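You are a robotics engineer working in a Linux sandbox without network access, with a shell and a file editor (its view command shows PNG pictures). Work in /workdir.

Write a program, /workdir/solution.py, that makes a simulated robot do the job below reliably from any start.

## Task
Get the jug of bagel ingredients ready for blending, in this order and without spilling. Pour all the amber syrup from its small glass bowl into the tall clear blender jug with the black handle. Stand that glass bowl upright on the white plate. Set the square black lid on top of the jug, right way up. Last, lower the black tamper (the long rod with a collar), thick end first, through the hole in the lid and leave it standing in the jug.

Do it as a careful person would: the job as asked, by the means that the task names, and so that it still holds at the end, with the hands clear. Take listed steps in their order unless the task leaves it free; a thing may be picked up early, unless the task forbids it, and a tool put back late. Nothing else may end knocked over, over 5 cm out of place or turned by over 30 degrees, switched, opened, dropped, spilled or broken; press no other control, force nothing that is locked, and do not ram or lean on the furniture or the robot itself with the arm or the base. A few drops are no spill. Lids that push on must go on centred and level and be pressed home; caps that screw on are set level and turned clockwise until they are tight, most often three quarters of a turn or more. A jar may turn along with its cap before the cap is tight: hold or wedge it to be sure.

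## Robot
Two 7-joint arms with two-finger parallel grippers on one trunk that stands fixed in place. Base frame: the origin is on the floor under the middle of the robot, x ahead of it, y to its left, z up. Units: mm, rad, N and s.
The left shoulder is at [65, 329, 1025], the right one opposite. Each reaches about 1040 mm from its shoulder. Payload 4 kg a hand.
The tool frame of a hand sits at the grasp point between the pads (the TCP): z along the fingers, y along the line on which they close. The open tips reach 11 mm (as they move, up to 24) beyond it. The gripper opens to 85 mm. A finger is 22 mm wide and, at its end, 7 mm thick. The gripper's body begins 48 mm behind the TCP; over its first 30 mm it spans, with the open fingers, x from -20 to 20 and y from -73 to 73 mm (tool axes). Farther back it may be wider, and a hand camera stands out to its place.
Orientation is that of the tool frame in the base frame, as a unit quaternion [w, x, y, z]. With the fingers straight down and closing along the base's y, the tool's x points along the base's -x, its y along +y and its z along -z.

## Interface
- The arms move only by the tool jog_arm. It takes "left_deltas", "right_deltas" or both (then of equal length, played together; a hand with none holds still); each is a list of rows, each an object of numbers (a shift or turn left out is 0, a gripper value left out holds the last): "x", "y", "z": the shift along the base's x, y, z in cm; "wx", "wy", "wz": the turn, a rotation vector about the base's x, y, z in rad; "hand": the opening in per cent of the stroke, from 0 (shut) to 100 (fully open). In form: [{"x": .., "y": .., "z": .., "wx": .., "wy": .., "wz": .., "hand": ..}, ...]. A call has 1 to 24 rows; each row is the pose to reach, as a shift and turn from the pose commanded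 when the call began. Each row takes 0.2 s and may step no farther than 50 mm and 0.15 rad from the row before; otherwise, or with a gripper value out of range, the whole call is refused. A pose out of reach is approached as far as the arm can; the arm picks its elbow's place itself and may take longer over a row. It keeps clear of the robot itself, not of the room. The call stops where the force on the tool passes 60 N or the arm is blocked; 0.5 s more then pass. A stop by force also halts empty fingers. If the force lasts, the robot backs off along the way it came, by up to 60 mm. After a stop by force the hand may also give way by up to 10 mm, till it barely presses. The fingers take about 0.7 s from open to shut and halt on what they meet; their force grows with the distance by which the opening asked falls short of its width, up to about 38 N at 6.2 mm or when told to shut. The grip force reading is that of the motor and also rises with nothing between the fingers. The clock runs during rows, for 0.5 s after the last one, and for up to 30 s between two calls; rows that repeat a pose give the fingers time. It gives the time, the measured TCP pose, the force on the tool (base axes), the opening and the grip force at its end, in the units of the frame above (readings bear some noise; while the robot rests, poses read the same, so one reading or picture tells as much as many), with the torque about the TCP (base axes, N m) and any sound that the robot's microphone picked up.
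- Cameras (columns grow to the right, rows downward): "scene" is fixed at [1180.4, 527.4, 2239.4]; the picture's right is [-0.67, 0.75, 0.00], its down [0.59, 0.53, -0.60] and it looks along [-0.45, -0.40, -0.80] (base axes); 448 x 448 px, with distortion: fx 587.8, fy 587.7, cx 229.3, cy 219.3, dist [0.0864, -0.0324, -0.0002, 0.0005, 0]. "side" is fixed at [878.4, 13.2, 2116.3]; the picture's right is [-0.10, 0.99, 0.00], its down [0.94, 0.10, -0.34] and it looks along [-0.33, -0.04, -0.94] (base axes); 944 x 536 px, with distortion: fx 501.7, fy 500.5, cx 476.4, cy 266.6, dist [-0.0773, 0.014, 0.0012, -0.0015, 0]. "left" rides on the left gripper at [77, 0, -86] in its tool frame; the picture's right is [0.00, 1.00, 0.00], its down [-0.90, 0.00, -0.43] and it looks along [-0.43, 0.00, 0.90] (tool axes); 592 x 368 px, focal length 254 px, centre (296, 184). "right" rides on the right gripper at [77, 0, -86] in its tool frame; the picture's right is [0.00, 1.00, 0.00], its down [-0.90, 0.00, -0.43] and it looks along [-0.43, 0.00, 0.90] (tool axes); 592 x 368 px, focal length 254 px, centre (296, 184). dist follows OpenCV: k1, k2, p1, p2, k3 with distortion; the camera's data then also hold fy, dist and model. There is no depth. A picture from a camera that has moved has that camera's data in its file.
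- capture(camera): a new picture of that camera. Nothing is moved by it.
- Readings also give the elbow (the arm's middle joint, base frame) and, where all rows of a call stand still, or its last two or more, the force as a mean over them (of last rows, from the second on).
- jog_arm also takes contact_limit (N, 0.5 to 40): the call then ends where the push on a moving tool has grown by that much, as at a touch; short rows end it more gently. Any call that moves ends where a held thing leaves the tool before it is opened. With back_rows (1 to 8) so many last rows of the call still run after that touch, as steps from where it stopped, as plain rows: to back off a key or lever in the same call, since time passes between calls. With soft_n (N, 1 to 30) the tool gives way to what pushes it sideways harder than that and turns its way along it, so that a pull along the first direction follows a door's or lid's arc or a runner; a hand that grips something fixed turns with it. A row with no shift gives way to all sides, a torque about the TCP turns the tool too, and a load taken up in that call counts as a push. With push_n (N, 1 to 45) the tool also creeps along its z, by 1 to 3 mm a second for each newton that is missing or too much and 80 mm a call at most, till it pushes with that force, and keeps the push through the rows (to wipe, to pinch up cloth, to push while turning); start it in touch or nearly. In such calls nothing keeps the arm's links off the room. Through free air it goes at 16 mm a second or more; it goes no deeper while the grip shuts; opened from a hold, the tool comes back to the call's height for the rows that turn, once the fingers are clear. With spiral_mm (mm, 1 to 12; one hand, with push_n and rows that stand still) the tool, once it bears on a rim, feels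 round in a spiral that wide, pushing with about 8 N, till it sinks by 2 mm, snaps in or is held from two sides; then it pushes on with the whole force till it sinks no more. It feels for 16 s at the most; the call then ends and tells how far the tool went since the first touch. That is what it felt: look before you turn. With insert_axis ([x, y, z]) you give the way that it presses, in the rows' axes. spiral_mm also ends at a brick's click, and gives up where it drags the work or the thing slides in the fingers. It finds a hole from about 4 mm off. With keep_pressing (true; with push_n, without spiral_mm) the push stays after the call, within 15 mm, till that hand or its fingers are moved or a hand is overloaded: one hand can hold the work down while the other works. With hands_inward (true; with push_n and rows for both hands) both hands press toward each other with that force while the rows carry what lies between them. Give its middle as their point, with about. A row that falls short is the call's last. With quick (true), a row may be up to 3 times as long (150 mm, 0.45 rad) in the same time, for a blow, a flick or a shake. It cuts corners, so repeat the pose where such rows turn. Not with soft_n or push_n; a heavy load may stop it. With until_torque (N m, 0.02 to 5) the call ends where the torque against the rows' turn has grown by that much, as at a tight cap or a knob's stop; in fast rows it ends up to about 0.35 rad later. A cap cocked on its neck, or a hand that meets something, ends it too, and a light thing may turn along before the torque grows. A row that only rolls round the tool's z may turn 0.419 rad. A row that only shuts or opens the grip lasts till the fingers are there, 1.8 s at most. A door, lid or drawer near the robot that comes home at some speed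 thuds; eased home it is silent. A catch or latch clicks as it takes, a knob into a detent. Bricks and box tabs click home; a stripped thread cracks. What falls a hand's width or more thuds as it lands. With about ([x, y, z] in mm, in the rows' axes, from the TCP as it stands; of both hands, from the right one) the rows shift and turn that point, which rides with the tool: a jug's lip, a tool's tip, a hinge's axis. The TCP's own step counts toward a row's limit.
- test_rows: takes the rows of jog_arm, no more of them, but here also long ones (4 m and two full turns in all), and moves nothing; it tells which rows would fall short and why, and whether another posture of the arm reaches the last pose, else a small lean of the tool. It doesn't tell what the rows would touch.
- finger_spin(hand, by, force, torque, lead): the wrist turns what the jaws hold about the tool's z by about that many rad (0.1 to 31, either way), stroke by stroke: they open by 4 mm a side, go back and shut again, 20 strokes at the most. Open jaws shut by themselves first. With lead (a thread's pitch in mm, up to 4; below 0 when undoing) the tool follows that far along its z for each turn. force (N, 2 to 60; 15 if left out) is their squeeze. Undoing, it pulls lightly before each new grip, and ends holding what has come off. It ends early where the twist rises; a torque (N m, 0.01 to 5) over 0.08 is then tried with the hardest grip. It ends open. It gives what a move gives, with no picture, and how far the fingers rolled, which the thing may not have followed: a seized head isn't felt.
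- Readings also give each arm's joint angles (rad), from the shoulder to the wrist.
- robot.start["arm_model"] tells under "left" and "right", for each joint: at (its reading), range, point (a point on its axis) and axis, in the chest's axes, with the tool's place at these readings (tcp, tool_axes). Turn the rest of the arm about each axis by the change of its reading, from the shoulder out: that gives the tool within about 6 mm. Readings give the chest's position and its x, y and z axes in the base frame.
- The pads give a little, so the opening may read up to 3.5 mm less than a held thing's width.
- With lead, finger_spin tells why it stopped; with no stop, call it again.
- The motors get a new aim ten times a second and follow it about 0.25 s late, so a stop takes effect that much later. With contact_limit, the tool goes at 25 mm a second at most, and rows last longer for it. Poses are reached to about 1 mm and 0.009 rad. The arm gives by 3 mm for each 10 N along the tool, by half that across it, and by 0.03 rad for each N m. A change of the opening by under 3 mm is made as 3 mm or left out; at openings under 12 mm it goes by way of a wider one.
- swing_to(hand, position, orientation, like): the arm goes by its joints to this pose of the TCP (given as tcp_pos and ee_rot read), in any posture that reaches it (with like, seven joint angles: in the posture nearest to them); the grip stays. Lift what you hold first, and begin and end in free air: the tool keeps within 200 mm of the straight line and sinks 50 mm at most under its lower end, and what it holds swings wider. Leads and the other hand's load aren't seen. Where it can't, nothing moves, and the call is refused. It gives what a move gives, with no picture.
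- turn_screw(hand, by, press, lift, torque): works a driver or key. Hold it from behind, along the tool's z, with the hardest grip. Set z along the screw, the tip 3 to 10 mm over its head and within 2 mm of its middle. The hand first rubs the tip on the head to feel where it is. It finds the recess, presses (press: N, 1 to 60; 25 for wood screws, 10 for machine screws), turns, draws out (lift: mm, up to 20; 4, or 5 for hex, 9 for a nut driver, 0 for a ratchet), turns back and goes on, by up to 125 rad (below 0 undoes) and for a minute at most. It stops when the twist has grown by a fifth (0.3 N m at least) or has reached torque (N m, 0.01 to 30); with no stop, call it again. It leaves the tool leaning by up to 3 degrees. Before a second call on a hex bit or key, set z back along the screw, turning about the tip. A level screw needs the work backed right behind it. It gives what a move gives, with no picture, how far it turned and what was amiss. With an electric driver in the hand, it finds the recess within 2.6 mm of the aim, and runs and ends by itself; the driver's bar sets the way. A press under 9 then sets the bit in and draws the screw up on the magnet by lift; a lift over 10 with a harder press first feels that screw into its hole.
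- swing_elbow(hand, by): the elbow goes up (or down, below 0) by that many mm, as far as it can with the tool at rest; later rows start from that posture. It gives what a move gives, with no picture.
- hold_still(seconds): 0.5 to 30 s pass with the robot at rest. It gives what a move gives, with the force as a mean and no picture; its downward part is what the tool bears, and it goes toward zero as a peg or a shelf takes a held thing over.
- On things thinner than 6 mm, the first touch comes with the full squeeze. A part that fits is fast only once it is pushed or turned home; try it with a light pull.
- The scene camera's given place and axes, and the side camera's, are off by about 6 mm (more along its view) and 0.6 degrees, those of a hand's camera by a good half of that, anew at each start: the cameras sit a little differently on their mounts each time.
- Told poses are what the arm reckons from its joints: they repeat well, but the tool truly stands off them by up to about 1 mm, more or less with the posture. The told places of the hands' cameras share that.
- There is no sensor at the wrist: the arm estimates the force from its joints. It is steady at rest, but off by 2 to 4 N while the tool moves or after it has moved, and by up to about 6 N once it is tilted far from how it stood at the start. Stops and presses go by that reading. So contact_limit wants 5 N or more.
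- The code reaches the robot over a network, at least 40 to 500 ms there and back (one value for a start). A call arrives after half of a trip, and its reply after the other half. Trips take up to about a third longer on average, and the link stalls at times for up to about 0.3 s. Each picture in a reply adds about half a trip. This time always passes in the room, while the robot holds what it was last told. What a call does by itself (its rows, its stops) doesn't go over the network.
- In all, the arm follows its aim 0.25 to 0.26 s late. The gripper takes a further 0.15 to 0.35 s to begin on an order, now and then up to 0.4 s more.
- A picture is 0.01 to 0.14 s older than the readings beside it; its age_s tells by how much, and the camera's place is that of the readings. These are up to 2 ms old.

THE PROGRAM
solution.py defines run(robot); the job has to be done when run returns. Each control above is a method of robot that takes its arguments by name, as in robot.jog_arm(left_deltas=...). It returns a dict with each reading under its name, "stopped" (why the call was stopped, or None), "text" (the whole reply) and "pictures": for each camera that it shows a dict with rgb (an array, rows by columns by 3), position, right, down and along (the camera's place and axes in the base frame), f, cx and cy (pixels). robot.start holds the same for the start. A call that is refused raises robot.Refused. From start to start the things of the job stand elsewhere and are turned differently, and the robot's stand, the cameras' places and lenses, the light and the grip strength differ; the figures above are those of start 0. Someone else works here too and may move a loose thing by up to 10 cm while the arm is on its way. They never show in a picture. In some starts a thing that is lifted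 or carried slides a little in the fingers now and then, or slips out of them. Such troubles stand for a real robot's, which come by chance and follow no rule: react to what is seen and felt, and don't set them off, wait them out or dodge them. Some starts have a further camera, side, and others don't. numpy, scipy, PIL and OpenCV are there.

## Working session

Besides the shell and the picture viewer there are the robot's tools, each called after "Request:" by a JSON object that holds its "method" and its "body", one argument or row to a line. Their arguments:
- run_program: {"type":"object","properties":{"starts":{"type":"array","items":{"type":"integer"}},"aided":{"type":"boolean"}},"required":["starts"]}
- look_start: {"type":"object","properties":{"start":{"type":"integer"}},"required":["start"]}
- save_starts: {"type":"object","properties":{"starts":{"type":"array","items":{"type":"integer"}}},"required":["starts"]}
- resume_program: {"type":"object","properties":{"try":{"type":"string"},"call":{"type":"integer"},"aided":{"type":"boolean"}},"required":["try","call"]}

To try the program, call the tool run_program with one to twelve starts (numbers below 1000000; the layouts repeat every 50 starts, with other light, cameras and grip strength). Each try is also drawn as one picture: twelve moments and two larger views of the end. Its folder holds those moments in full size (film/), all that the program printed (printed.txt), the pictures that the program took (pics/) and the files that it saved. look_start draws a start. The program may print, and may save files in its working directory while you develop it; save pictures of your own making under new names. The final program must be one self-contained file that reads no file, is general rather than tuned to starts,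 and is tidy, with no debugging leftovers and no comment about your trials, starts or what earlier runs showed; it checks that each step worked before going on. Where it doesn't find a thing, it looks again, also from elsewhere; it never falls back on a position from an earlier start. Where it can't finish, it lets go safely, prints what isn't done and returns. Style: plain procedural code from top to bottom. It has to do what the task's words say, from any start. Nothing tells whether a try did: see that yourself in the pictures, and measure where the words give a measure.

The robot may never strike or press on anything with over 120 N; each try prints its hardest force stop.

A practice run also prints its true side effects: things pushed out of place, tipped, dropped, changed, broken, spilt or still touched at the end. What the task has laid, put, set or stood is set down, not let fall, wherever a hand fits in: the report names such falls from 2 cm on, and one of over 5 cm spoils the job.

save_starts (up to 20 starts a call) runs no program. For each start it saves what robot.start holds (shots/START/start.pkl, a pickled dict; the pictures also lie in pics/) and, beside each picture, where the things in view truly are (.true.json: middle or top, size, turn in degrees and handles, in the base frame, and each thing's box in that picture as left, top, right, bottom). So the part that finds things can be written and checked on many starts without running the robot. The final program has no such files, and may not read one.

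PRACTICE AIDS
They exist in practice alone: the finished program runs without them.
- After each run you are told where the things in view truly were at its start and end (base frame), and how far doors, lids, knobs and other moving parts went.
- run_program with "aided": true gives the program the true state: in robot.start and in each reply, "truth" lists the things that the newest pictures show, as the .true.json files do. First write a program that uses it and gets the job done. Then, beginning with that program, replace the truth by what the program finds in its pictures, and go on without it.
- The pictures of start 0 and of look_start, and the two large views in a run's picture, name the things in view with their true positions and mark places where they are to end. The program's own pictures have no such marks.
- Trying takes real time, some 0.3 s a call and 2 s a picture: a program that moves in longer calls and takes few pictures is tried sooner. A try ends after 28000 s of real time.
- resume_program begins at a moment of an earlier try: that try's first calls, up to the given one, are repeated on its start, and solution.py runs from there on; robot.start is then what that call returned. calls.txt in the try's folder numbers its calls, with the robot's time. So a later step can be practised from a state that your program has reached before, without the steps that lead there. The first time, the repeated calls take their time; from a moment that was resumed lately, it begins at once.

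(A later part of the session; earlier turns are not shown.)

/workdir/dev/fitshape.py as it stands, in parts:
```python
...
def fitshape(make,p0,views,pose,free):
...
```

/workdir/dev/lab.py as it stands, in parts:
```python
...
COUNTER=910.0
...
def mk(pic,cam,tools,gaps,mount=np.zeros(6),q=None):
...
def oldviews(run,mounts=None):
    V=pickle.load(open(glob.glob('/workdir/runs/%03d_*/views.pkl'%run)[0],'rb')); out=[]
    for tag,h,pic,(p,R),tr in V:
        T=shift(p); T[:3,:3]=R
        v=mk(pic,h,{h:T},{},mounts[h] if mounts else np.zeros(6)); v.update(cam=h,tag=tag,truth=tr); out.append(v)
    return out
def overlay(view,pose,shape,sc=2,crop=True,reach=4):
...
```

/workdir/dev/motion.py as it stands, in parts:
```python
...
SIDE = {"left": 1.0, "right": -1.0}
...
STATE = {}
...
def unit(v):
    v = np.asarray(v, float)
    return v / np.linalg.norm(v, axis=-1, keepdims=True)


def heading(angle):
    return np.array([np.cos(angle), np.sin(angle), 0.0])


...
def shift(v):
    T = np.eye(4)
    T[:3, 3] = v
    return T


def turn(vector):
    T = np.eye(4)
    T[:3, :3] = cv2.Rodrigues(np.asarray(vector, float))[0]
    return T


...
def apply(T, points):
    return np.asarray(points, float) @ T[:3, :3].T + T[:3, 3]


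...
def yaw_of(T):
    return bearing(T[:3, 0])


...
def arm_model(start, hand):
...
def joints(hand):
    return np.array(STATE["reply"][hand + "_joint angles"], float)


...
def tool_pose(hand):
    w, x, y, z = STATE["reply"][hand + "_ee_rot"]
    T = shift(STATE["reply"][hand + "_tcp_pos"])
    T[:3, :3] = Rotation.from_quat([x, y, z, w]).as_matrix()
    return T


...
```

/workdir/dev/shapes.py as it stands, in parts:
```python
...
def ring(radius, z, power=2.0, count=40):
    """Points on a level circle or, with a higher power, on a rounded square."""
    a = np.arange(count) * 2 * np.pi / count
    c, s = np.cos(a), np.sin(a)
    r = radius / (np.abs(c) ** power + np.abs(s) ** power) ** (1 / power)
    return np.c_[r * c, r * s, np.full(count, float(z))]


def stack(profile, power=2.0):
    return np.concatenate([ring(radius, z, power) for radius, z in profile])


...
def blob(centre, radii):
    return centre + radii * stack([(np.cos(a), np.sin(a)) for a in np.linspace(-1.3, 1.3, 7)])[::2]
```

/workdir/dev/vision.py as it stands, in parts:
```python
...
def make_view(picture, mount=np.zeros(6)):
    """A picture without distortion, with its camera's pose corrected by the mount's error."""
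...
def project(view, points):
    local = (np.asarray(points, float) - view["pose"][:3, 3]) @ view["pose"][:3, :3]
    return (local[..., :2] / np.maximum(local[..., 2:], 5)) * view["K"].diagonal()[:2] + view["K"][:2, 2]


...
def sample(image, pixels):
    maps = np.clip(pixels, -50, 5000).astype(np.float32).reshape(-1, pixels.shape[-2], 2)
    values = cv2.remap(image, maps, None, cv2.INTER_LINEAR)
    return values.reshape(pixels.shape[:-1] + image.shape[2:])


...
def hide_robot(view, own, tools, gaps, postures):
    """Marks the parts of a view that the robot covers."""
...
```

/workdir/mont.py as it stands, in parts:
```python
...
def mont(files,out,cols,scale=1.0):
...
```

```bash
cd /workdir && cat dev/aid.py dev/fitshape.py mont.py show.py tab.py
```

```text
ZC = 910.0
def true_pose(name):
    if LOG == [] or LOG[-1]["cam"] != "scene" or LOG[-1]["t"] != STATE["reply"]["time_s"]: snap("scene", "scene")
    t = truth(name); c = np.array(t["centre"])
    yaw = np.radians(t["yaw"])
    if name == "jug":
        yaw -= np.radians(135); c = c - 25 * heading(yaw)
    if name == "tamper":
        u = unit([0.0, -1, 0.125]); T = shift(c - 147.5 * u); T[:3, :3] = np.c_[X, np.cross(u, X), u]; return T
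    return shift([c[0], c[1], t["foot_top_z"][0]]) @ turn(yaw * Z)

def posts_of(W, skip=()):
    P = [[1300, 0, 1000, ZC], [0, 0, 70, 2000]]
    j = W["jug"]
    for x, r, top in ((0, 84, 289), (-85, 28, 289), (108, 22, 255)):
        P.append([*apply(j, [x, 0, 0])[:2], r, ZC + top])
    for n, r, top in (("bowl", 44, 50), ("lid", 88, 64), ("plate", 100, 20)):
        if n not in skip: P.append([*W[n][:2, 3], r, W[n][2, 3] + top])
    return np.array(P, float)

def look_goals(hand, point, dist, yaws, pitches, off=0.3):
    out = []
    for y in yaws:
        for p in pitches:
            T = aimed(point, y, p)
            d = T[:3, :3] @ np.array([-np.sin(off), 0, np.cos(off)])
            T[:3, 3] = point - dist * d - T[:3, :3] @ CAMERA_AT
            out.append([T])
    return out

def run(robot):
    STATE.update(robot=robot, reply=robot.start, arm={h: arm_model(robot.start, h) for h in SIDE})
    try:
        job()
    except Stuck as e:
        print(e)
    finally:
        dump()

def job():
    W = {n: true_pose(n) for n in ("jug", "bowl", "lid", "plate", "tamper")}
    J = W["jug"][:3, 3]; rim = J + 289 * Z
    sh = {h: STATE["arm"][h]["point"][1] for h in SIDE}
    for h in SIDE:
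        s = SIDE[h]
        LOG.append(dict(tag="cal", cam=h, pic=STATE["robot"].start["pictures"][h], tool={h: tool_pose(h) for h in SIDE}, gap={h: 85 for h in SIDE}, truth=None, t=0))
        for p, twist, lean in (([560, 350, 1150], -2.7, [0, 0.1, 0]), ([600, 330, 1150], -1.4, [-0.3, -0.1, 0]), ([570, 350, 1130], 0, [0, -0.3, 0]), ([450, 300, 1250], -0.35, [-0.2, -0.7, 0])):
            T = shift(np.array(p) * [1, s, 1]) @ turn(np.array(lean) * [s, 1, 1]) @ turn(s * twist * Z) @ turn(np.pi * X)
            follow(h, sweep(h, tool_pose(h), T, [], 8)); snap(h, "cal")
    W = {n: true_pose(n) for n in ("jug", "bowl", "lid", "plate", "tamper")}
    J = W["jug"][:3, 3]; rim = J + 289 * Z
    travel("left", look_goals("left", J + 230 * Z, 370, [-0.8, -1.1, -1.4], [1.3]), posts_of(W)); snap("left", "jug")
    travel("right", look_goals("right", J + 230 * Z, 370, [0.8, 1.1, 1.4], [1.3]), posts_of(W))
    snap("right", "jug")
    travel("left", look_goals("left", W["bowl"][:3, 3] + 40 * Z, 230, [-1, -0.5, 0], [0.45], 0.35), posts_of(W)); snap("left", "bowl_look")
    # bowl
    a = 0.6
    G = aimed([0, -39.5, 53], 0, a) @ shift([0, 0, 0]); G[0, 3] = -4; G = shift([0, -39.5, 47]) @ turn(-0.09 * X) @ shift([0, 39.5, -47]) @ G
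    b = W["bowl"][:3, 3]
    yaws = np.arange(-2.0, 1.01, 0.25)
    grasps = [shift(b) @ turn(y * Z) @ G for y in yaws]
    i = travel("left", [[raised(g, 70)] + line(raised(g, 70), g, 3) for g in grasps], posts_of(W, ["bowl"]), opening=32)
    snap("left", "bowl_pre"); state("left", "bowl")
    d = true_pose("bowl")[:3, 3] - b; debug("moved", d); grasps[i] = shift(d) @ grasps[i]; follow("left", [raised(grasps[i], 70)])
    follow("left", [grasps[i]], 0.4); state("left")
    set_fingers("left", 0); snap("left", "bowl_grip"); state("left", "bowl")
    follow("left", [raised(tool_pose("left"), 60)], 0.3); snap("left", "bowl_held"); state("left", "bowl")
    load = np.array([[*apply(inverse(G), [0, 0, 35]), 46]])
    def pour_pose(yaw, th, lift):
        out = heading(yaw + np.pi / 2)
        return shift(rim - 8 * out + lift * Z) @ turn(yaw * Z) @ turn(-th * X) @ shift([0, -42, -50]) @ G
    ths = np.radians([0, 20, 40, 60, 80, 100, 115]); lifts = [72, 66, 56, 44, 34, 34, 38]
    base = bearing(J - sh["left"])
    paths = []; opts = []
    T0 = tool_pose("left")
    for dy in np.arange(-0.6, 0.91, 0.15):
        P = [pour_pose(base + dy, t, l) for t, l in zip(ths, lifts)]
        for back in (150, 200):
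          for dirn in (0, -0.5):
            pre = shift(-back * heading(base + dirn)) @ P[0]
            paths.append(line(T0, pre, 10) + line(pre, P[0], 5) + P[1:]); opts.append(base + dy)
    c = rate_paths("left", paths, posts_of(W, ["bowl"]), load); k = np.argmin(c); debug("pour", c.reshape(-1, 4).min(1), k)
    path = paths[k]
    follow("left", path[:15], 0.5); snap("left", "pour0"); snap("right", "pour0"); state("left", "bowl")
    debug("jug moved", true_pose("jug")[:3, 3] - J)
    follow("left", path[15:], 0.3); snap("left", "pour115"); snap("right", "pour115"); state("left", "bowl")
    order("hold_still", seconds=15); snap("left", "drain"); state("left", "bowl")
    follow("left", path[14:-1][::-1], 0.6)
    follow("left", path[9:14][::-1], 0.6); snap("left", "emptied")
    T0 = tool_pose("left"); W["plate"] = true_pose("plate"); p = W["plate"][:3, 3]
    ends = [shift(p + 9 * Z) @ turn(y * Z) @ G for y in yaws]
    i = travel("left", [[raised(g, 70)] + line(raised(g, 70), raised(g, 25), 3) for g in ends], posts_of(W, ["bowl", "plate"]), load, 0.6)
    snap("left", "plate_pre")
    follow("left", [raised(ends[i], 12)], 0.4)
    follow("left", [raised(ends[i], -8)], 0.05, contact_limit=5); state("left", "bowl")
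    set_fingers("left", 30); follow("left", [raised(tool_pose("left"), 80)], 0.5); snap("left", "placed"); state("left", "bowl")
    W["bowl"] = true_pose("bowl")
    W = {n: true_pose(n) for n in ("jug", "bowl", "lid", "plate", "tamper")}; J = W["jug"][:3, 3]
    travel("left", look_goals("left", W["bowl"][:3, 3] + 40 * Z, 230, [-1, -0.5, 0], [0.6], 0.35), posts_of(W), opening=85); snap("left", "placed_look")
    travel("left", look_goals("left", J + 260 * Z, 370, [-0.8, -1.1, -1.4], [1.3]), posts_of(W), opening=85); snap("left", "jug2")
    travel("right", look_goals("right", W["lid"][:3, 3] + 50 * Z, 280, [-0.5, 0, 0.5, 1], [0.45], 0.3), posts_of(W)); snap("right", "lid_look")
    # lid
    L = W["lid"]; a = 0.75
    cands = []
    for half in (0, np.pi):
        for s in (1, -1):
            cands.append(turn(half * Z) @ aimed([-3, 43 * s, 65], 0, a))
    grasps = [L @ g for g in cands]
    i = travel("right", [[backed(g, 80)] + line(backed(g, 80), g, 3) for g in grasps], posts_of(W, ["lid"]), opening=60)
    snap("right", "lid_pre"); state("right", "lid")
    L2 = true_pose("lid"); debug("moved", L2[:3, 3] - L[:3, 3]); grasps[i] = L2 @ cands[i]; follow("right", [raised(backed(grasps[i], 80), 10)])
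    follow("right", [grasps[i]], 0.3, contact_limit=10); state("right")
    set_fingers("right", 0); snap("right", "lid_grip"); state("right", "lid")
    follow("right", [raised(tool_pose("right"), 60)], 0.3); snap("right", "lid_held"); state("right", "lid")
    G = cands[i]
    load = np.array([[*apply(inverse(G), [x, y, 32]), 36] for x, y in ((35, 35), (-35, 35), (35, -35), (-35, -35), (55, 0), (-55, 0))])
    W["jug"] = true_pose("jug")
    seats = [shift([0.5, -1, 0]) @ W["jug"] @ shift(267 * Z) @ turn((np.pi / 4 + k * np.pi / 2) * Z) @ G for k in range(4)]
    i = travel("right", [[raised(g, 42)] for g in seats], posts_of(W, ["lid"]), load, 0.6)
    snap("right", "lid_over"); snap("left", "lid_over"); state("right", "lid")
    follow("right", [raised(seats[i], -25)], 0.08, contact_limit=6); snap("left", "lid_down"); state("right", "lid")
    set_fingers("right", 58); snap("left", "lid_free"); state("right", "lid")
    follow("right", [backed(tool_pose("right"), 90)], 0.4); snap("left", "lid_on"); snap("right", "lid_on"); state("right", "lid")
    W["lid"] = true_pose("lid")
    # tamper
    Tm = true_pose("tamper"); a = 0.4
    travel("right", look_goals("right", apply(Tm, [0, 0, 170]), 300, [-0.5, 0, 0.5], [0.7], 0.3), posts_of(W), opening=85); snap("right", "tamper_look")
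    G = shift([0, 0, 224]) @ turn(0 * Z) @ aimed([0, 0, 0], 0, np.pi / 2 - a)
    spins = np.arange(0, 2 * np.pi, 0.15)
    spins = [s for s in spins if (Tm @ turn(s * Z) @ G)[2, 2] < -0.7]
    grasps = [Tm @ turn(s * Z) @ G for s in spins]
    i = travel("right", [[backed(g, 90)] + line(backed(g, 90), backed(g, 20), 3) for g in grasps], posts_of(W), opening=60)
    snap("right", "tamper_pre"); state("right", "tamper")
    follow("right", [grasps[i]], 0.3, contact_limit=10); state("right")
    set_fingers("right", 0); snap("right", "tamper_grip"); state("right", "tamper")
    follow("right", [raised(tool_pose("right"), 80)], 0.3); snap("right", "tamper_held"); state("right", "tamper")
    load = np.array([[*apply(inverse(G), [0, 0, z]), r] for z, r in ((18, 20), (55, 20), (95, 22), (135, 22), (193, 40), (275, 20))])
    base = bearing(J - sh["right"])
    stand = [shift([600, -330, ZC + 120]) @ turn(y * Z) @ G for y in np.arange(-0.6, 0.61, 0.3)]
    travel("right", [[g] for g in stand], posts_of(W), load, 0.5); snap("right", "tamper_up"); snap("left", "tamper_up"); state("right", "tamper")
    travel("left", look_goals("left", J + 380 * Z, 370, [-0.8, -1.1, -1.4], [1.55]), posts_of(W))
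    top = W["lid"][:3, 3] + 64 * Z
    over = [shift(top + 25 * Z) @ turn((base + y) * Z) @ G for y in np.arange(-0.6, 0.61, 0.3)]
    i = travel("right", [[g] for g in over], posts_of(W), load, 0.6); snap("right", "tamper_over"); snap("left", "tamper_over"); state("right", "tamper")
    follow("right", [raised(over[i], -235)], 0.2, contact_limit=6); snap("left", "tamper_in"); state("right", "tamper")
    set_fingers("right", 70); follow("right", [shift(-90 * heading(bearing(over[i][:3, 2])) + 20 * Z) @ tool_pose("right")], 0.4); snap("left", "end"); snap("right", "end"); state("right", "tamper")
exec(open('/workdir/dev/lab.py').read())
V=oldviews(4); V3=oldviews(3)
M={}
M['left'],n=fit_mount([V[i] for i in (7,8,9,12,13)]+[V3[i] for i in (0,1,2)]); print(M['left'][:3],np.degrees(M['left'][3:]),n)
M['right'],n=fit_mount([V[i] for i in (21,22,23,25,26)]+[V3[i] for i in (7,8,9,12,14)]); print(M['right'][:3],np.degrees(M['right'][3:]),n)
pickle.dump(M,open('v/M2.pkl','wb'))
V=oldviews(4,M); V3=oldviews(3,M)
def lid(p):
    b=[stack([(p[0],p[1]),(p[2],59),(p[3],64)],p[4]),stack([(p[5],0),(p[6],p[1])],p[7])]
    for s in (1,-1):
        b+=[block((s*60,s*p[8]),(-p[9],p[9]),(p[10]-6,p[10])),block((s*p[11],s*p[8]),(-p[9],p[9]),(p[12],p[10]))]
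    return dict(bodies=b,look='dark',pivot=[0,0,50])
def jug(p):
    b=[stack([(p[0],0),(p[1],p[2]),(p[3],p[4])],p[5])]
    B=[blob(np.array([p[6+4*i],0,p[7+4*i]]),np.array([p[8+4*i],p[9+4*i],p[8+4*i]])) for i in range(5)]
    b+=[np.r_[B[i],B[i+1]] for i in range(4)]
    return dict(bodies=b,screens=[stack([(52,44),(58,135)],4.5)],look='dark',pivot=[0,0,0])
def tamper(p):
    return dict(bodies=[stack([(p[0],0),(p[1],6),(p[2],15),(p[3],p[4])]),stack([(p[5],p[4]),(p[5],p[6])]),stack([(p[7],p[6]),(p[8],260)]),stack([(p[8],260),(p[9],p[10]),(p[11],290),(p[12],295)])],look='dark',pivot=[0,0,190])
def fitshape(make,p0,views,pose,free):
    p=np.r_[np.zeros(6),p0]; x0=p.copy()
    P=lambda p: pose@shift(p[:3]*free[:3])@turn(p[3:6]*free[3:]*0.01)
    for reach in (8,6,4,3,3,3):
        sh=make(p[6:]); obs=[]
        for v in views:
            pts,N,off,seen=measure(v,P(p),sh,reach); px=project(v,apply(P(p),pts))+N*off[:,None]
            own=[]
            for q,nn in zip(pts[seen],N[seen]):
                pp=project(v,apply(P(p),q)); own.append(np.argmin([abs((project(v,apply(P(p),b))@nn).max()-pp@nn) for b in sh['bodies']]))
            obs.append((v,N[seen],px[seen],np.array(own)))
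        def res(p):
            sh=make(p[6:]); r=[]
            for v,N,px,own in obs:
                if not len(N): continue
                S=np.array([(project(v,apply(P(p),b))@N.T).max(0) for b in sh['bodies']])
                r.append(S[own,np.arange(len(N))]-(px*N).sum(1))
            return np.r_[np.concatenate(r),(p-x0)*0.2]
        r=least_squares(res,p,loss='cauchy',f_scale=0.6,max_nfev=10,diff_step=None); p=r.x
    print(p[:6],p[6:].round(1).tolist(),np.median(np.abs(r.fun)))
    return make(p[6:]),P(p)
ims=[]
vs=[V[i] for i in (21,22,23,24)]+[V3[i] for i in (7,8,9,10,12)]
sh,T=fitshape(lid,[64,22,62,60,4,56,58,4,87,26,53,80,20],vs,shift([587,-289,910])@turn(np.radians(62)*Z),np.array([1,1,0,0,0,1]))
ims+=[overlay(vs[i],T,sh,crop=380) for i in (1,3,7)]
vs=[V[i] for i in (25,26)]+[V3[14],V[21],V3[12]]
u=unit([0.0,-1,0.125]); T=shift(np.array([805,-207,944])-147.5*u); T[:3,:3]=np.c_[X,np.cross(u,X),u]
sh,T=fitshape(tamper,[8,14,17.5,20,190,40,196,12.5,15,16.5,278,12,7],vs,T,np.array([1,1,1,1,1,0])); print(T[:3,3],T[:3,2])
ims+=[overlay(vs[0],T,sh,crop=380)]
L=pickle.load(open('runs/006_start2/log.pkl','rb'))
extra=[mk(L[i]['pic'],L[i]['cam'],L[i]['tool'],L[i]['gap'],M[L[i]['cam']]) for i in (5,47,45,39)]
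vs=[V[i] for i in (0,1,2,4,5,6,14,15)]+[V3[i] for i in (0,3,4,5,6,7,8,9,12,14)]+extra
sh,T=fitshape(jug,[58,58,30,53,42,4.5, 80,243,17,17, 104,234,17,17, 111,205,16,16, 108,140,16,16, 102,102,12,12],vs,shift([566.7,-42.5,910])@turn(np.radians(55)*Z),np.array([1,1,0,0,0,1])); print(T[:3,3],np.degrees(yaw_of(T)))
ims+=[overlay(vs[i],T,sh,crop=380) for i in (4,5,11,14,18,19)]
mont(ims,'v/a.png',5)
import cv2,sys,numpy as np
def mont(files,out,cols,scale=1.0):
    ims=[cv2.imread(f) if isinstance(f,str) else f for f in files]
    ims=[cv2.resize(i,None,fx=scale,fy=scale,interpolation=cv2.INTER_AREA if scale<1 else cv2.INTER_CUBIC) for i in ims]
    h=max(i.shape[0] for i in ims);w=max(i.shape[1] for i in ims)
    rows=(len(ims)+cols-1)//cols
    M=np.zeros((rows*h,cols*w,3),np.uint8)
    for k,i in enumerate(ims):
        M[k//cols*h:k//cols*h+i.shape[0],k%cols*w:k%cols*w+i.shape[1]]=i
    cv2.imwrite(out,M)
if __name__=='__main__':
    mont(sys.argv[4:],sys.argv[1],int(sys.argv[2]),float(sys.argv[3]))
import pickle,sys,cv2,glob,re
from mont import mont
d=sorted(glob.glob('runs/%03d_*'%int(sys.argv[1])))[0]
L=pickle.load(open(d+'/log.pkl','rb'))
pat=sys.argv[2]; cols=int(sys.argv[3]); sc=float(sys.argv[4])
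ims=[]
for i,e in enumerate(L):
    n='%s:%s'%(e['cam'][0],e['tag'])
    if re.search(pat,n) or str(i) in pat.split(','):
        im=e['pic']['rgb'][...,::-1].copy()
        if len(sys.argv)>5:
            x0,y0,x1,y1=map(int,sys.argv[5].split(',')); im=im[y0:y1,x0:x1].copy()
        im=cv2.resize(im,None,fx=sc,fy=sc,interpolation=cv2.INTER_AREA if sc<1 else cv2.INTER_CUBIC)
        cv2.putText(im,'%d %s'%(i,n),(3,14),0,.5,(0,0,255),1); ims.append(im)
mont(ims,'v/a.png',cols)
import pickle,json,glob,os,sys
for i in sorted(int(x) for x in os.listdir('shots')):
    s=pickle.load(open(f'shots/{i}/start.pkl','rb'))
    th={}
    for f in glob.glob(f'shots/{i}/pics/*.true.json'):
        for t in json.load(open(f))['things']:
            if 'size' in t or t['name'] not in th: th[t['name']]=t
    p=s['pictures']
    o=f"{i} {'S' if 'side' in p else '-'} cam{p['scene']['position'].round().astype(int).tolist()} f{p['scene']['f']:.0f} "
    for n in sorted(th):
        t=th[n]; o+=f"{n[-4:]}{[int(v) for v in t.get('centre',[])]}y{t.get('yaw')} "
        if 'handles' in t: o+=f"h{[int(v) for v in t['handles'][0][:2]]} "
    print(o.replace(', ',','), {tuple(t.get('size',[]))[0:1] for t in th.values()}-{(164.,),(174.,),(80.,),(84.,),(200.,)} or '')
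```

View /workdir/start0/pics/000_scene.png

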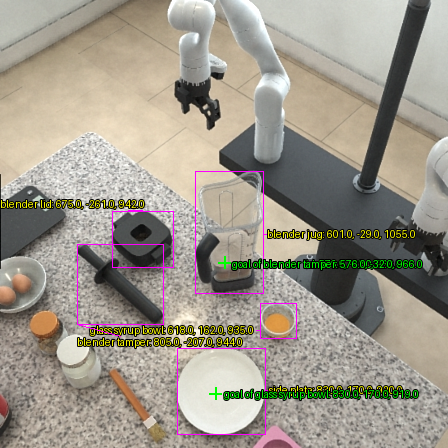

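```bash
cd /workdir && python tab.py | cut -c1-260; python mont.py v/a.png 2 1.0 shots/3/pics/*_scene.png shots/7/pics/*_scene.png shots/3/pics/*_left.png shots/3/pics/*_right.png; ls shots/3/pics; cat shots/3/pics/*scene.true.json | head -c 1800
```

```text
0 S cam[1180,527,2239] f588  jug[601,-29,1055]y143.0 h[683,-18]  lid[675,-261,942]y-91.0 mper[805,-207,944]y-142.0 bowl[618,162,935]y173.0 late[830,170,920]y-90.0  
1 S cam[1275,521,1739] f421  jug[569,-37,1055]y-97.0 h[519,28]  lid[598,-366,942]y-53.0 mper[805,-207,944]y-142.0 bowl[728,382,935]y35.0 late[830,170,920]y-90.0  
2 S cam[1149,-26,1982] f389  jug[581,-22,1055]y-170.0 h[628,45]  lid[587,-289,942]y62.0 mper[805,-207,944]y-142.0 bowl[607,295,935]y151.0 late[830,170,920]y-90.0  
3 S cam[668,-616,1962] f422  jug[609,-27,1055]y173.0 h[674,24]  lid[585,-334,942]y163.0 mper[805,-207,944]y-142.0 bowl[651,424,935]y-120.0 late[830,170,920]y-90.0  
4 S cam[1234,186,1929] f385  jug[588,14,1055]y90.0 h[647,-44]  lid[606,-288,942]y112.0 mper[805,-107,944]y-142.0 bowl[635,231,935]y126.0 late[830,270,920]y-90.0  
5 S cam[620,555,1940] f424  jug[573,-111,1055]y89.0 h[630,-170]  lid[556,-458,942]y-14.0 mper[805,-307,944]y-142.0 bowl[536,267,935]y-83.0 late[830,70,920]y-90.0  
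6 S cam[1532,-221,2067] f599  jug[589,90,1055]y178.0 h[649,147]  lid[544,-199,942]y169.0 mper[755,-57,944]y-142.0 bowl[536,256,935]y147.0 tton[724,-475,929]yNone h[724,-475] late[780,320,920]y-90.0  {()}
7 S cam[1201,196,1880] f386  jug[536,-38,1055]y-15.0 h[464,-79]  lid[530,-253,942]y91.0 mper[755,-157,944]y-142.0 bowl[571,343,935]y-139.0 late[780,220,920]y-90.0  
8 S cam[1316,-117,1790] f409  jug[544,-23,1055]y18.0 h[507,-96]  lid[535,-303,942]y-112.0 mper[755,-157,944]y-142.0 bowl[567,205,935]y18.0 late[780,220,920]y-90.0  
9 S cam[1108,486,1783] f391  jug[560,-48,1055]y-170.0 h[607,20]  lid[585,-313,942]y102.0 mper[805,-207,944]y-142.0 bowl[553,258,935]y25.0 late[830,170,920]y-90.0  
10 S cam[728,-808,2226] f599  jug[562,-2,1055]y-92.0 h[505,58]  lid[512,-288,942]y-50.0 mper[755,-157,944]y-142.0 bowl[481,336,935]y-168.0 late[780,220,920]y-90.0  
11 S cam[1328,-101,1770] f406  jug[576,-118,1055]y-6.0 h[513,-171]  lid[522,-354,942]y-55.0 mper[755,-257,944]y-142.0 bowl[561,60,935]y-158.0 late[780,120,920]y-90.0  
12 S cam[1325,120,1679] f396  jug[518,-88,1055]y-9.0 h[451,-136]  lid[454,-359,942]y114.0 mper[705,-207,944]y-142.0 bowl[496,303,935]y-84.0 late[730,170,920]y-90.0  
13 S cam[1021,-590,1858] f378  jug[590,-48,1055]y135.0 h[672,-48]  lid[635,-314,942]y138.0 mper[805,-207,944]y-142.0 bowl[643,307,935]y-93.0 late[830,170,920]y-90.0  
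14 S cam[1029,602,1864] f409  jug[543,37,1055]y-118.0 h[519,116]  lid[517,-325,942]y-130.0 mper[755,-157,944]y-142.0 bowl[487,415,935]y174.0 late[780,220,920]y-90.0  
15 S cam[933,-556,1943] f384  jug[519,-1,1055]y-65.0 h[441,26]  lid[582,-353,942]y-142.0 mper[755,-207,944]y-142.0 bowl[579,283,935]y-30.0 late[780,170,920]y-90.0  
16 S cam[722,569,1993] f417  jug[544,-38,1055]y-14.0 h[474,-81]  lid[454,-288,942]y-123.0 mper[705,-157,944]y-142.0 bowl[572,400,935]y145.0 tton[674,-575,929]yNone h[674,-575] late[730,220,920]y-90.0  {()}
17 S cam[1200,318,1855] f388  jug[592,-47,1055]y-168.0 h[636,22]  lid[622,-345,942]y-79.0 mper[805,-207,944]y-142.0 bowl[653,185,935]y-156.0 late[830,170,920]y-90.0  
18 S cam[1204,-530,2213] f550  jug[590,35,1055]y120.0 h[669,14]  lid[626,-237,942]y-147.0 mper[805,-107,944]y-142.0 bowl[532,328,935]y-115.0 late[830,270,920]y-90.0  
19 S cam[550,616,1860] f416  jug[625,-73,1055]y-98.0 h[575,-7]  lid[572,-318,942]y-40.0 mper[805,-207,944]y-142.0 bowl[669,197,935]y102.0 late[830,170,920]y-90.0  
20 S cam[1393,-56,1863] f404  jug[576,-58,1055]y-53.0 h[494,-47]  lid[609,-371,942]y-136.0 mper[805,-207,944]y-142.0 bowl[704,389,935]y-150.0 late[830,170,920]y-90.0  
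21 S cam[1128,209,1979] f376  jug[617,52,1055]y157.0 h[693,83]  lid[690,-272,942]y-1.0 mper[855,-157,944]y-142.0 bowl[571,267,935]y114.0 late[880,220,920]y-90.0  
22 S cam[1204,-589,1668] f377  jug[552,-70,1055]y-77.0 h[483,-26]  lid[589,-317,942]y121.0 mper[805,-207,944]y-142.0 bowl[553,252,935]y-161.0 late[830,170,920]y-90.0  
23 S cam[1124,-572,1758] f371  jug[561,-77,1055]y-11.0 h[492,-123]  lid[584,-295,942]y-60.0 mper[805,-207,944]y-142.0 bowl[565,109,935]y-52.0 late[830,170,920]y-90.0  
24 S cam[796,-571,2001] f401  jug[563,-37,1055]y-122.0 h[544,43]  lid[644,-396,942]y178.0 mper[805,-207,944]y-142.0 bowl[543,250,935]y-2.0 late[830,170,920]y-90.0  
25 S cam[1052,-870,2070] f556  jug[524,-29,1055]y-61.0 h[445,-6]  lid[590,-336,942]y170.0 mper[755,-207,944]y-142.0 bowl[473,342,935]y-106.0 late[780,170,920]y-90.0  
26 S cam[740,-649,1998] f408  jug[529,-135,1055]y-27.0 h[450,-160]  lid[597,-442,942]y-90.0 mper[755,-257,944]y-142.0 bowl[522,259,935]y155.0 late[780,120,920]y-90.0  
27 S cam[1285,-765,2052] f579  jug[544,-33,1055]y57.0 h[561,-114]  lid[534,-336,942]y-131.0 mper[755,-157,944]y-142.0 bowl[542,367,935]y63.0 late[780,220,920]y-90.0  
28 S cam[1579,-119,2022] f585  jug[579,60,1055]y67.0 h[610,-16]  lid[553,-204,942]y11.0 mper[755,-57,944]y-142.0 bowl[498,347,935]y-112.0 tton[724,-475,929]yNone h[724,-475] late[780,320,920]y-90.0  {()}
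29 S cam[757,-756,1835] f381  jug[547,-21,1055]y-95.0 h[494,42]  lid[588,-350,942]y109.0 mper[805,-207,944]y-142.0 bowl[720,370,935]y83.0 late[830,170,920]y-90.0  
30 S cam[1284,-226,1820] f413  jug[561,-126,1055]y70.0 h[595,-201]  lid[560,-345,942]y-4.0 mper[755,-257,944]y-142.0 bowl[549,104,935]y-148.0 late[780,120,920]y-90.0  
31 S cam[1312,-209,1877] f412  jug[623,-27,1055]y176.0 h[685,27]  lid[680,-308,942]y54.0 mper[855,-157,944]y-142.0 bowl[588,121,935]y-1.0 late[880,220,920]y-90.0  
32 S cam[1467,-357,2175] f551  jug[598,30,1055]y7.0 h[547,-35]  lid[691,-271,942]y73.0 mper[855,-157,944]y-142.0 bowl[652,410,935]y180.0 late[880,220,920]y-90.0  
33 S cam[940,-1036,2006] f553  jug[580,-69,1055]y166.0 h[651,-27]  lid[646,-389,942]y-1.0 mper[805,-207,944]y-142.0 bowl[709,407,935]y109.0 late[830,170,920]y-90.0  
34 S cam[998,415,1997] f401  jug[560,-141,1055]y38.0 h[550,-223]  lid[608,-405,942]y-94.0 mper[755,-257,944]y-142.0 bowl[541,355,935]y-75.0 late[780,120,920]y-90.0  
35 S cam[1182,-75,1949] f406  jug[526,-90,1055]y-79.0 h[458,-43]  lid[539,-301,942]y-19.0 mper[755,-257,944]y-142.0 bowl[554,281,935]y178.0 late[780,120,920]y-90.0  
36 S cam[1128,-288,1951] f391  jug[566,-50,1055]y-82.0 h[500,0]  lid[566,-270,942]y54.0 mper[805,-207,944]y-142.0 bowl[559,298,935]y50.0 late[830,170,920]y-90.0  
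37 S cam[1350,29,1833] f398  jug[575,-95,1055]y152.0 h[654,-71]  lid[598,-374,942]y-38.0 mper[805,-307,944]y-142.0 bowl[632,257,935]y72.0 late[830,70,920]y-90.0  
38 S cam[1086,-1023,2011] f537  jug[604,-53,1055]y-158.0 h[636,23]  lid[590,-399,942]y139.0 mper[805,-307,944]y-142.0 bowl[691,316,935]y133.0 late[830,70,920]y-90.0  
39 S cam[1210,266,1783] f398  jug[562,2,1055]y0.0 h[504,-56]  lid[485,-324,942]y-36.0 mper[705,-157,944]y-142.0 bowl[467,252,935]y121.0 tton[674,-575,929]yNone h[674,-575] late[730,220,920]y-90.0  {()}
000_left.json
000_left.png
000_left.true.json
000_right.json
000_right.png
000_right.true.json
000_scene.json
000_scene.png
000_scene.true.json
000_side.json
000_side.png
000_side.true.json
{"time_s": 0.0, "things": [{"name": "glass syrup bowl", "centre": [651.0, 424.0, 935.0], "size": [84.0, 84.0, 50.0], "yaw": -120.0, "tilt": 0, "foot_top_z": [910.0, 960.0], "box": [264, 118, 290, 143]}, {"name": "blender jug", "centre": [609.0, -27.0, 1055.0], "size": [164.0, 164.0, 289.0], "yaw": 173.0, "tilt": 0, "foot_top_z": [910.0, 1199.0], "handles": [[674.0, 24.0, 1080.0]], "box": [192, 167, 282, 276]}, {"name": "side plate", "centre": [830.0, 170.0, 920.0], "size": [200.0, 197.0, 20.0], "yaw": -90.0, "tilt": 0, "foot_top_z": [910.0, 930.0], "box": [293, 176, 360, 230]}, {"name": "blender lid", "centre": [585.0, -334.0, 942.0], "size": [174.0, 128.0, 64.0], "yaw": 163.0, "tilt": 0, "foot_top_z": [910.0, 974.0], "box": [177, 320, 252, 390]}, {"name": "blender tamper", "centre": [805.0, -207.0, 944.0], "size": [80.0, 80.0, 295.0], "yaw": -142.0, "tilt": 83, "foot_top_z": [881.0, 1007.0], "box": [294, 267, 328, 379]}]}
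```

View /workdir/v/a.png

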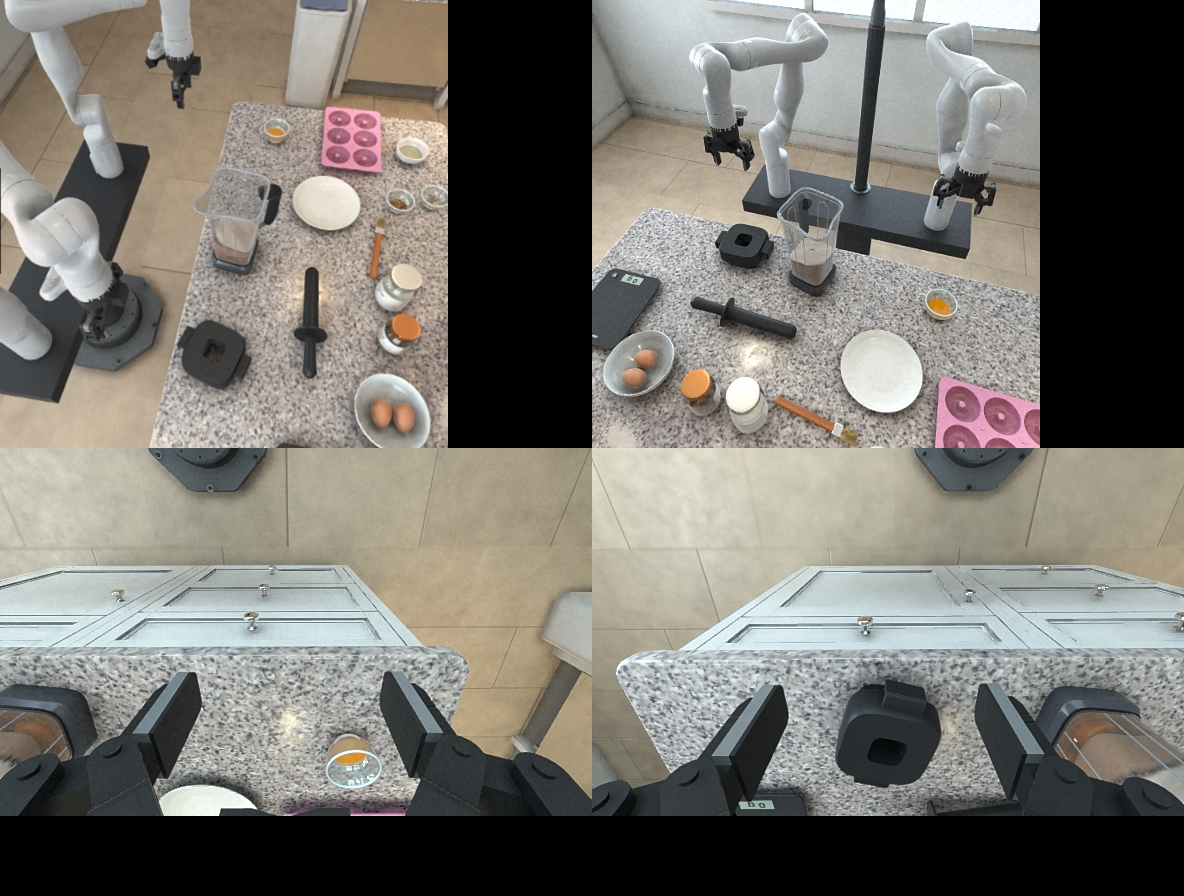

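```bash
cd /workdir && cat > dev/fitjug.py <<'EOF'
exec(open('/workdir/dev/lab.py').read())
src=open('/workdir/dev/fitshape.py').read()
exec(src[src.index('def fitshape'):src.index('ims=[]')])
M=pickle.load(open('v/M2.pkl','rb'))
V=oldviews(4,M); V3=oldviews(3,M)
Q=turn(np.pi/4*Z)
def jug(p):
    b=[apply(Q,stack([(p[0],0),(p[1],p[2]),(p[3],p[4])],p[5]))]
    B=[blob(np.array([p[6+4*i],0,p[7+4*i]]),np.array([p[8+4*i],p[9+4*i],p[8+4*i]])) for i in range(5)]
    b+=[np.r_[B[i],B[i+1]] for i in range(4)]
    return dict(bodies=b,screens=[apply(Q,stack([(52,44),(58,135)],4.5))],look='dark',pivot=[0,0,0])
L=pickle.load(open('runs/006_start2/log.pkl','rb'))
print([(i,e['cam'],e['tag']) for i,e in enumerate(L) if e['cam']!='scene'])
extra=[mk(L[i]['pic'],L[i]['cam'],L[i]['tool'],L[i]['gap'],M[L[i]['cam']]) for i in (5,47,45,39)]
vs=[V[i] for i in (0,1,2,4,5,6,14,15)]+[V3[i] for i in (0,3,4,5,6,7,8,9,12,14)]+extra
sh,T=fitshape(jug,[58,58,30,53,42,4.5, 83,238,19,19, 108,228,16,17, 111,208,15,14, 106.5,129,15.5,15, 99,100,12,12],vs,shift([566.7,-42.5,910])@turn(np.radians(55)*Z),np.array([1,1,0,0,0,1])); print(T[:3,3],np.degrees(yaw_of(T)))
ims=[overlay(vs[i],T,sh,crop=420) for i in (4,5,11,14,18,19,7,2)]
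mont(ims,'v/a.png',4)
EOF
time python dev/fitjug.py
```

```text
[(5, 'right', 'jug'), (6, 'left', 'bowl_pre'), (7, 'left', 'bowl_grip'), (8, 'left', 'bowl_held'), (9, 'left', 'pour0'), (10, 'right', 'pour0'), (11, 'left', 'pour30'), (12, 'right', 'pour30'), (13, 'left', 'pour40'), (14, 'right', 'pour40'), (15, 'left', 'pour50'), (16, 'right', 'pour50'), (17, 'left', 'pour60'), (18, 'right', 'pour60'), (19, 'left', 'pour70'), (20, 'right', 'pour70'), (21, 'left', 'pour80'), (22, 'right', 'pour80'), (23, 'left', 'pour90'), (24, 'right', 'pour90'), (25, 'left', 'pour100'), (26, 'right', 'pour100'), (27, 'left', 'pour115'), (28, 'right', 'pour115'), (29, 'left', 'drain0'), (30, 'right', 'drain0'), (31, 'left', 'drain1'), (32, 'right', 'drain1'), (33, 'left', 'drain2'), (34, 'right', 'drain2'), (35, 'left', 'drain3'), (36, 'right', 'drain3'), (37, 'left', 'drain4'), (38, 'right', 'drain4'), (39, 'left', 'emptied'), (40, 'left', 'plate_pre'), (41, 'left', 'placed'), (43, 'right', 'lid_pre'), (44, 'right', 'lid_grip'), (45, 'right', 'lid_held'), (46, 'right', 'lid_over'), (47, 'left', 'lid_over'), (48, 'left', 'lid_down'), (49, 'left', 'lid_free'), (50, 'left', 'lid_on'), (51, 'right', 'lid_on'), (53, 'right', 'tamper_pre'), (54, 'right', 'tamper_grip'), (55, 'right', 'tamper_held'), (56, 'right', 'tamper_up'), (57, 'left', 'tamper_up'), (58, 'right', 'tamper_over'), (59, 'left', 'tamper_over'), (60, 'left', 'tamper_in'), (61, 'left', 'end'), (62, 'right', 'end')]
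[-1.02  0.25  0.   -0.   -0.   -0.77] [57.6, 57.5, 28.1, 50.3, 41.1, 6.2, 83.4, 238.6, 19.3, 19.1, 108.6, 228.7, 16.1, 16.9, 111.9, 208.2, 14.6, 14.5, 106.2, 125.6, 15.4, 14.2, 99.2, 99.9, 12.0, 11.9] 0.5347292477666201
[565.91 -43.2  910.  ] 54.55736973106688
real	0m14.066s
user	0m17.660s
sys	0m0.224s
```

View /workdir/v/a.png

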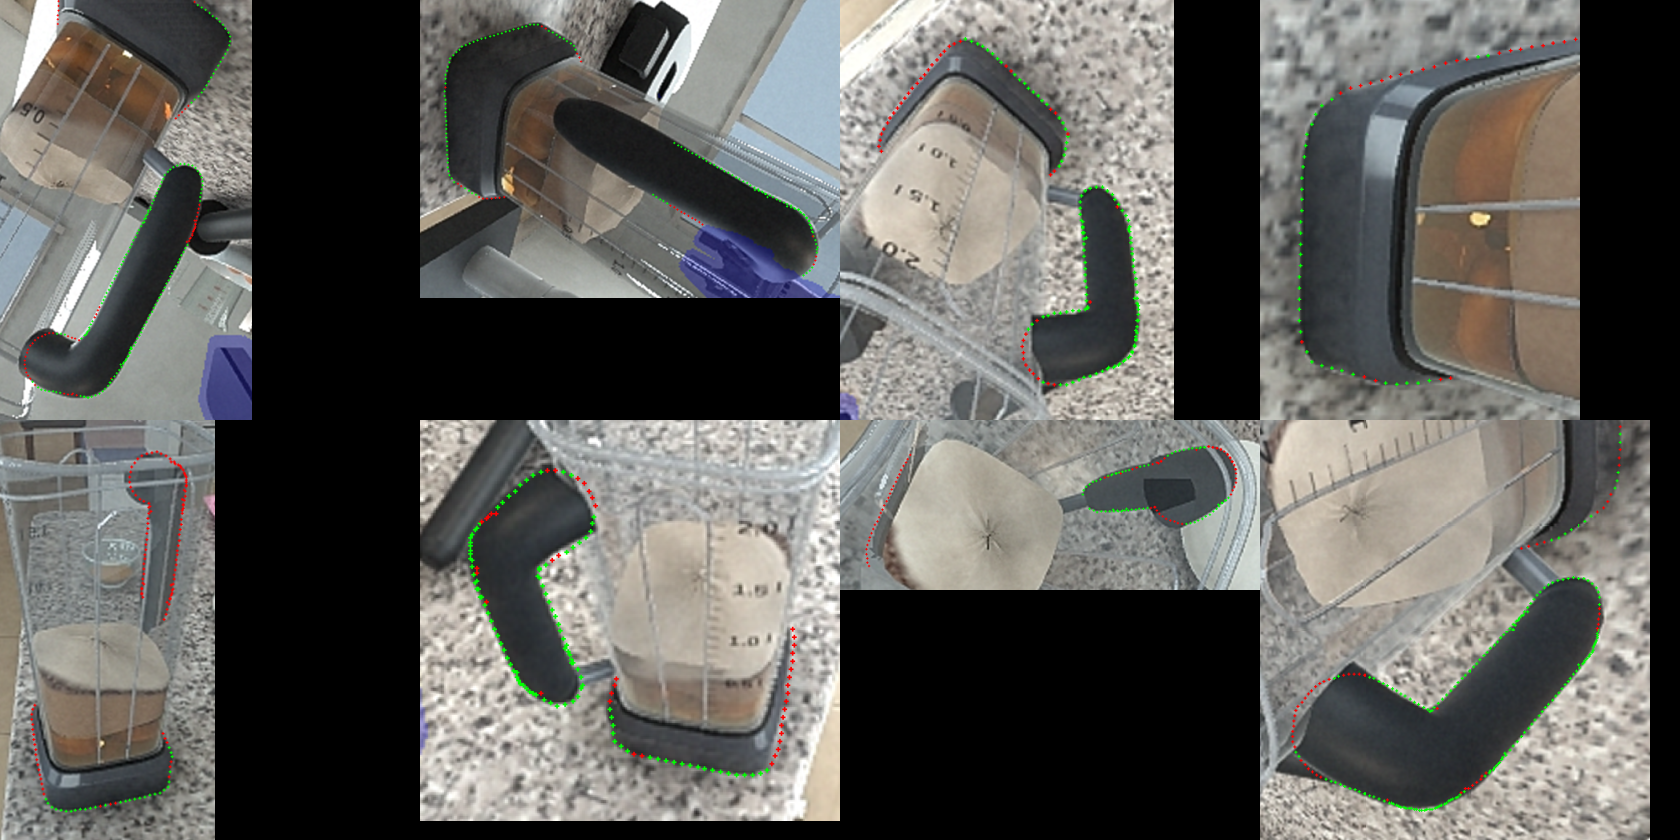

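```bash
cd /workdir && cat >> dev/lab.py <<'EOF'
import json
def truth_poses(things):
    W={}
    for t in things:
        n=t['name'].split()[-1]
        if 'size' not in t or n not in ('jug','lid','tamper','bowl','plate'): continue
        c=np.array(t['centre']); yaw=np.radians(t['yaw'])
        if n=='jug': yaw-=np.radians(135); c=c-25*heading(yaw)
        if n=='tamper':
            u=unit([0.0,-1,0.125]); T=shift(c-147.5*u); T[:3,:3]=np.c_[X,np.cross(u,X),u]; W[n]=T
        else: W[n]=shift([c[0],c[1],t['foot_top_z'][0]])@turn(yaw*Z)
    return W
def shot(i):
    s=pickle.load(open(f'/workdir/shots/{i}/start.pkl','rb')); th=[]
    for f in glob.glob(f'/workdir/shots/{i}/pics/*.true.json'): th+=json.load(open(f))['things']
    STATE['arm']={h:arm_model(s,h) for h in SIDE}; STATE['reply']=s
    V={c:hide_robot(make_view(p),c,{h:tool_pose(h) for h in SIDE},{h:85 for h in SIDE},{h:joints(h) for h in SIDE}) for c,p in s['pictures'].items()}
    return V,truth_poses(th)
EOF
cat > /tmp/c.py <<'EOF'
exec(open('/workdir/dev/lab.py').read())
ims=[]
for i in range(40):
    V,W=shot(i); o='%2d'%i
    for c in ('scene','side'):
        v=V[c]; rgb=cv2.GaussianBlur(v['rgb'].astype(np.float32),(0,0),0.8)
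        level = np.r_[ring(100,0),ring(150, 0), ring(250, 0)] * [0.6, 1.6, 1] + [700, 0, COUNTER]
        tint=np.median(sample(cv2.blur(rgb,(7,7)),project(v,level)),axis=0)
        f=lambda P:np.median(sample(rgb,project(v,P)),axis=0)/tint
        b=W['bowl'][:3,3]; p=W['plate'][:3,3]
        o+=' | %s t%s syr%s cap%s pl%.2f lid%.2f'%(c[:2],tint.astype(int),f(b+ring(8,17)),f(p+[180,-290,0]+ring(8,94)),f(p+ring(50,9)).mean(),f(apply(W['lid'],ring(50,64))).mean())
        if c=='scene':
            u=np.rint(project(v,b+25*Z)).astype(int); ims.append(cv2.getRectSubPix(v['rgb'][...,::-1].copy(),(44,44),tuple(map(float,u))))
    if i%2==0: print(o)
mont(ims,'v/a.png',10,3)
EOF
python /tmp/c.py
```

```text
 0 | sc t[163 156 148] syr[1.34 0.97 0.47] cap[1.37 1.41 1.41] pl1.46 lid0.51 | si t[154 144 134] syr[1.35 0.95 0.4 ] cap[1.21 1.24 1.21] pl1.47 lid0.47
 2 | sc t[158 149 141] syr[1.33 0.95 0.41] cap[1.28 1.3  1.26] pl1.43 lid0.41 | si t[181 174 163] syr[1.27 0.88 0.33] cap[1.09 1.11 1.08] pl1.35 lid0.38
 4 | sc t[160 155 153] syr[1.32 0.93 0.45] cap[1.48 1.49 1.44] pl1.39 lid0.47 | si t[154 154 150] syr[1.33 0.91 0.35] cap[1.04 1.05 1.03] pl1.43 lid0.43
 6 | sc t[147 142 135] syr[1.45 1.05 0.48] cap[1.34 1.38 1.37] pl1.53 lid0.48 | si t[163 157 148] syr[1.41 0.99 0.39] cap[1.28 1.29 1.25] pl1.54 lid0.46
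 8 | sc t[135 130 123] syr[1.33 0.92 0.34] cap[1.42 1.47 1.43] pl1.47 lid0.48 | si t[155 144 135] syr[1.37 0.95 0.37] cap[1.17 1.18 1.13] pl1.45 lid0.41
10 | sc t[155 148 139] syr[1.35 0.96 0.35] cap[1.45 1.51 1.55] pl1.45 lid0.38 | si t[164 159 153] syr[1.32 0.87 0.01] cap[1.16 1.18 1.15] pl1.41 lid0.46
12 | sc t[133 124 117] syr[1.19 0.94 0.63] cap[1.91 2.04 2.06] pl1.41 lid0.55 | si t[169 163 149] syr[1.33 0.93 0.33] cap[1.17 1.18 1.13] pl1.45 lid0.44
14 | sc t[169 157 146] syr[1.32 0.92 0.32] cap[1.27 1.33 1.31] pl1.37 lid0.59 | si t[161 147 134] syr[1.35 0.93 0.35] cap[1.11 1.12 1.1 ] pl1.44 lid0.42
16 | sc t[152 151 148] syr[1.38 0.96 0.4 ] cap[1.16 1.2  1.18] pl1.42 lid0.58 | si t[172 166 165] syr[1.35 0.94 0.38] cap[1.27 1.3  1.27] pl1.42 lid0.38
18 | sc t[150 144 130] syr[1.35 1.06 0.66] cap[1.42 1.44 1.46] pl1.45 lid0.41 | si t[153 145 131] syr[1.37 0.95 0.35] cap[1.22 1.23 1.2 ] pl1.50 lid0.46
20 | sc t[141 132 121] syr[1.36 0.93 0.34] cap[1.57 1.58 1.52] pl1.44 lid0.47 | si t[176 166 158] syr[1.33 0.94 0.36] cap[1.25 1.26 1.22] pl1.40 lid0.41
22 | sc t[123 123 117] syr[1.09 0.88 0.64] cap[0.98 1.01 0.99] pl1.47 lid0.42 | si t[153 150 145] syr[1.32 0.91 0.35] cap[1.18 1.21 1.19] pl1.42 lid0.45
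24 | sc t[173 173 168] syr[1.29 0.9  0.32] cap[1.47 1.47 1.41] pl1.40 lid0.42 | si t[178 177 172] syr[1.36 0.95 0.37] cap[0.97 0.97 0.95] pl1.41 lid0.40
26 | sc t[165 153 143] syr[1.15 0.98 0.81] cap[1.03 1.05 1.01] pl1.45 lid0.38 | si t[158 151 146] syr[1.34 0.94 0.36] cap[1.1  1.12 1.09] pl1.41 lid0.43
28 | sc t[158 150 136] syr[1.19 1.05 0.81] cap[1.03 1.03 1.02] pl1.55 lid0.52 | si t[158 152 144] syr[1.43 1.02 0.4 ] cap[1.27 1.29 1.25] pl1.47 lid0.48
30 | sc t[156 145 134] syr[1.32 1.   0.58] cap[1.37 1.41 1.38] pl1.49 lid0.44 | si t[167 157 146] syr[1.35 0.96 0.36] cap[1.09 1.13 1.1 ] pl1.48 lid0.43
32 | sc t[145 143 136] syr[1.35 0.92 0.32] cap[1.35 1.36 1.33] pl1.45 lid0.42 | si t[157 150 143] syr[1.3  0.89 0.32] cap[1.2  1.23 1.2 ] pl1.42 lid0.46
34 | sc t[166 160 155] syr[1.26 0.84 0.01] cap[1.33 1.38 1.36] pl1.40 lid0.53 | si t[177 166 154] syr[1.27 0.89 0.34] cap[1.08 1.09 1.07] pl1.37 lid0.37
36 | sc t[178 176 169] syr[1.31 0.94 0.39] cap[1.32 1.33 1.3 ] pl1.39 lid0.42 | si t[168 159 153] syr[1.29 0.9  0.35] cap[0.94 0.97 0.94] pl1.33 lid0.41
38 | sc t[174 162 151] syr[1.3  1.07 0.76] cap[1.03 1.04 1.02] pl1.40 lid0.37 | si t[168 159 152] syr[1.35 0.94 0.38] cap[1.19 1.2  1.17] pl1.41 lid0.46
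```

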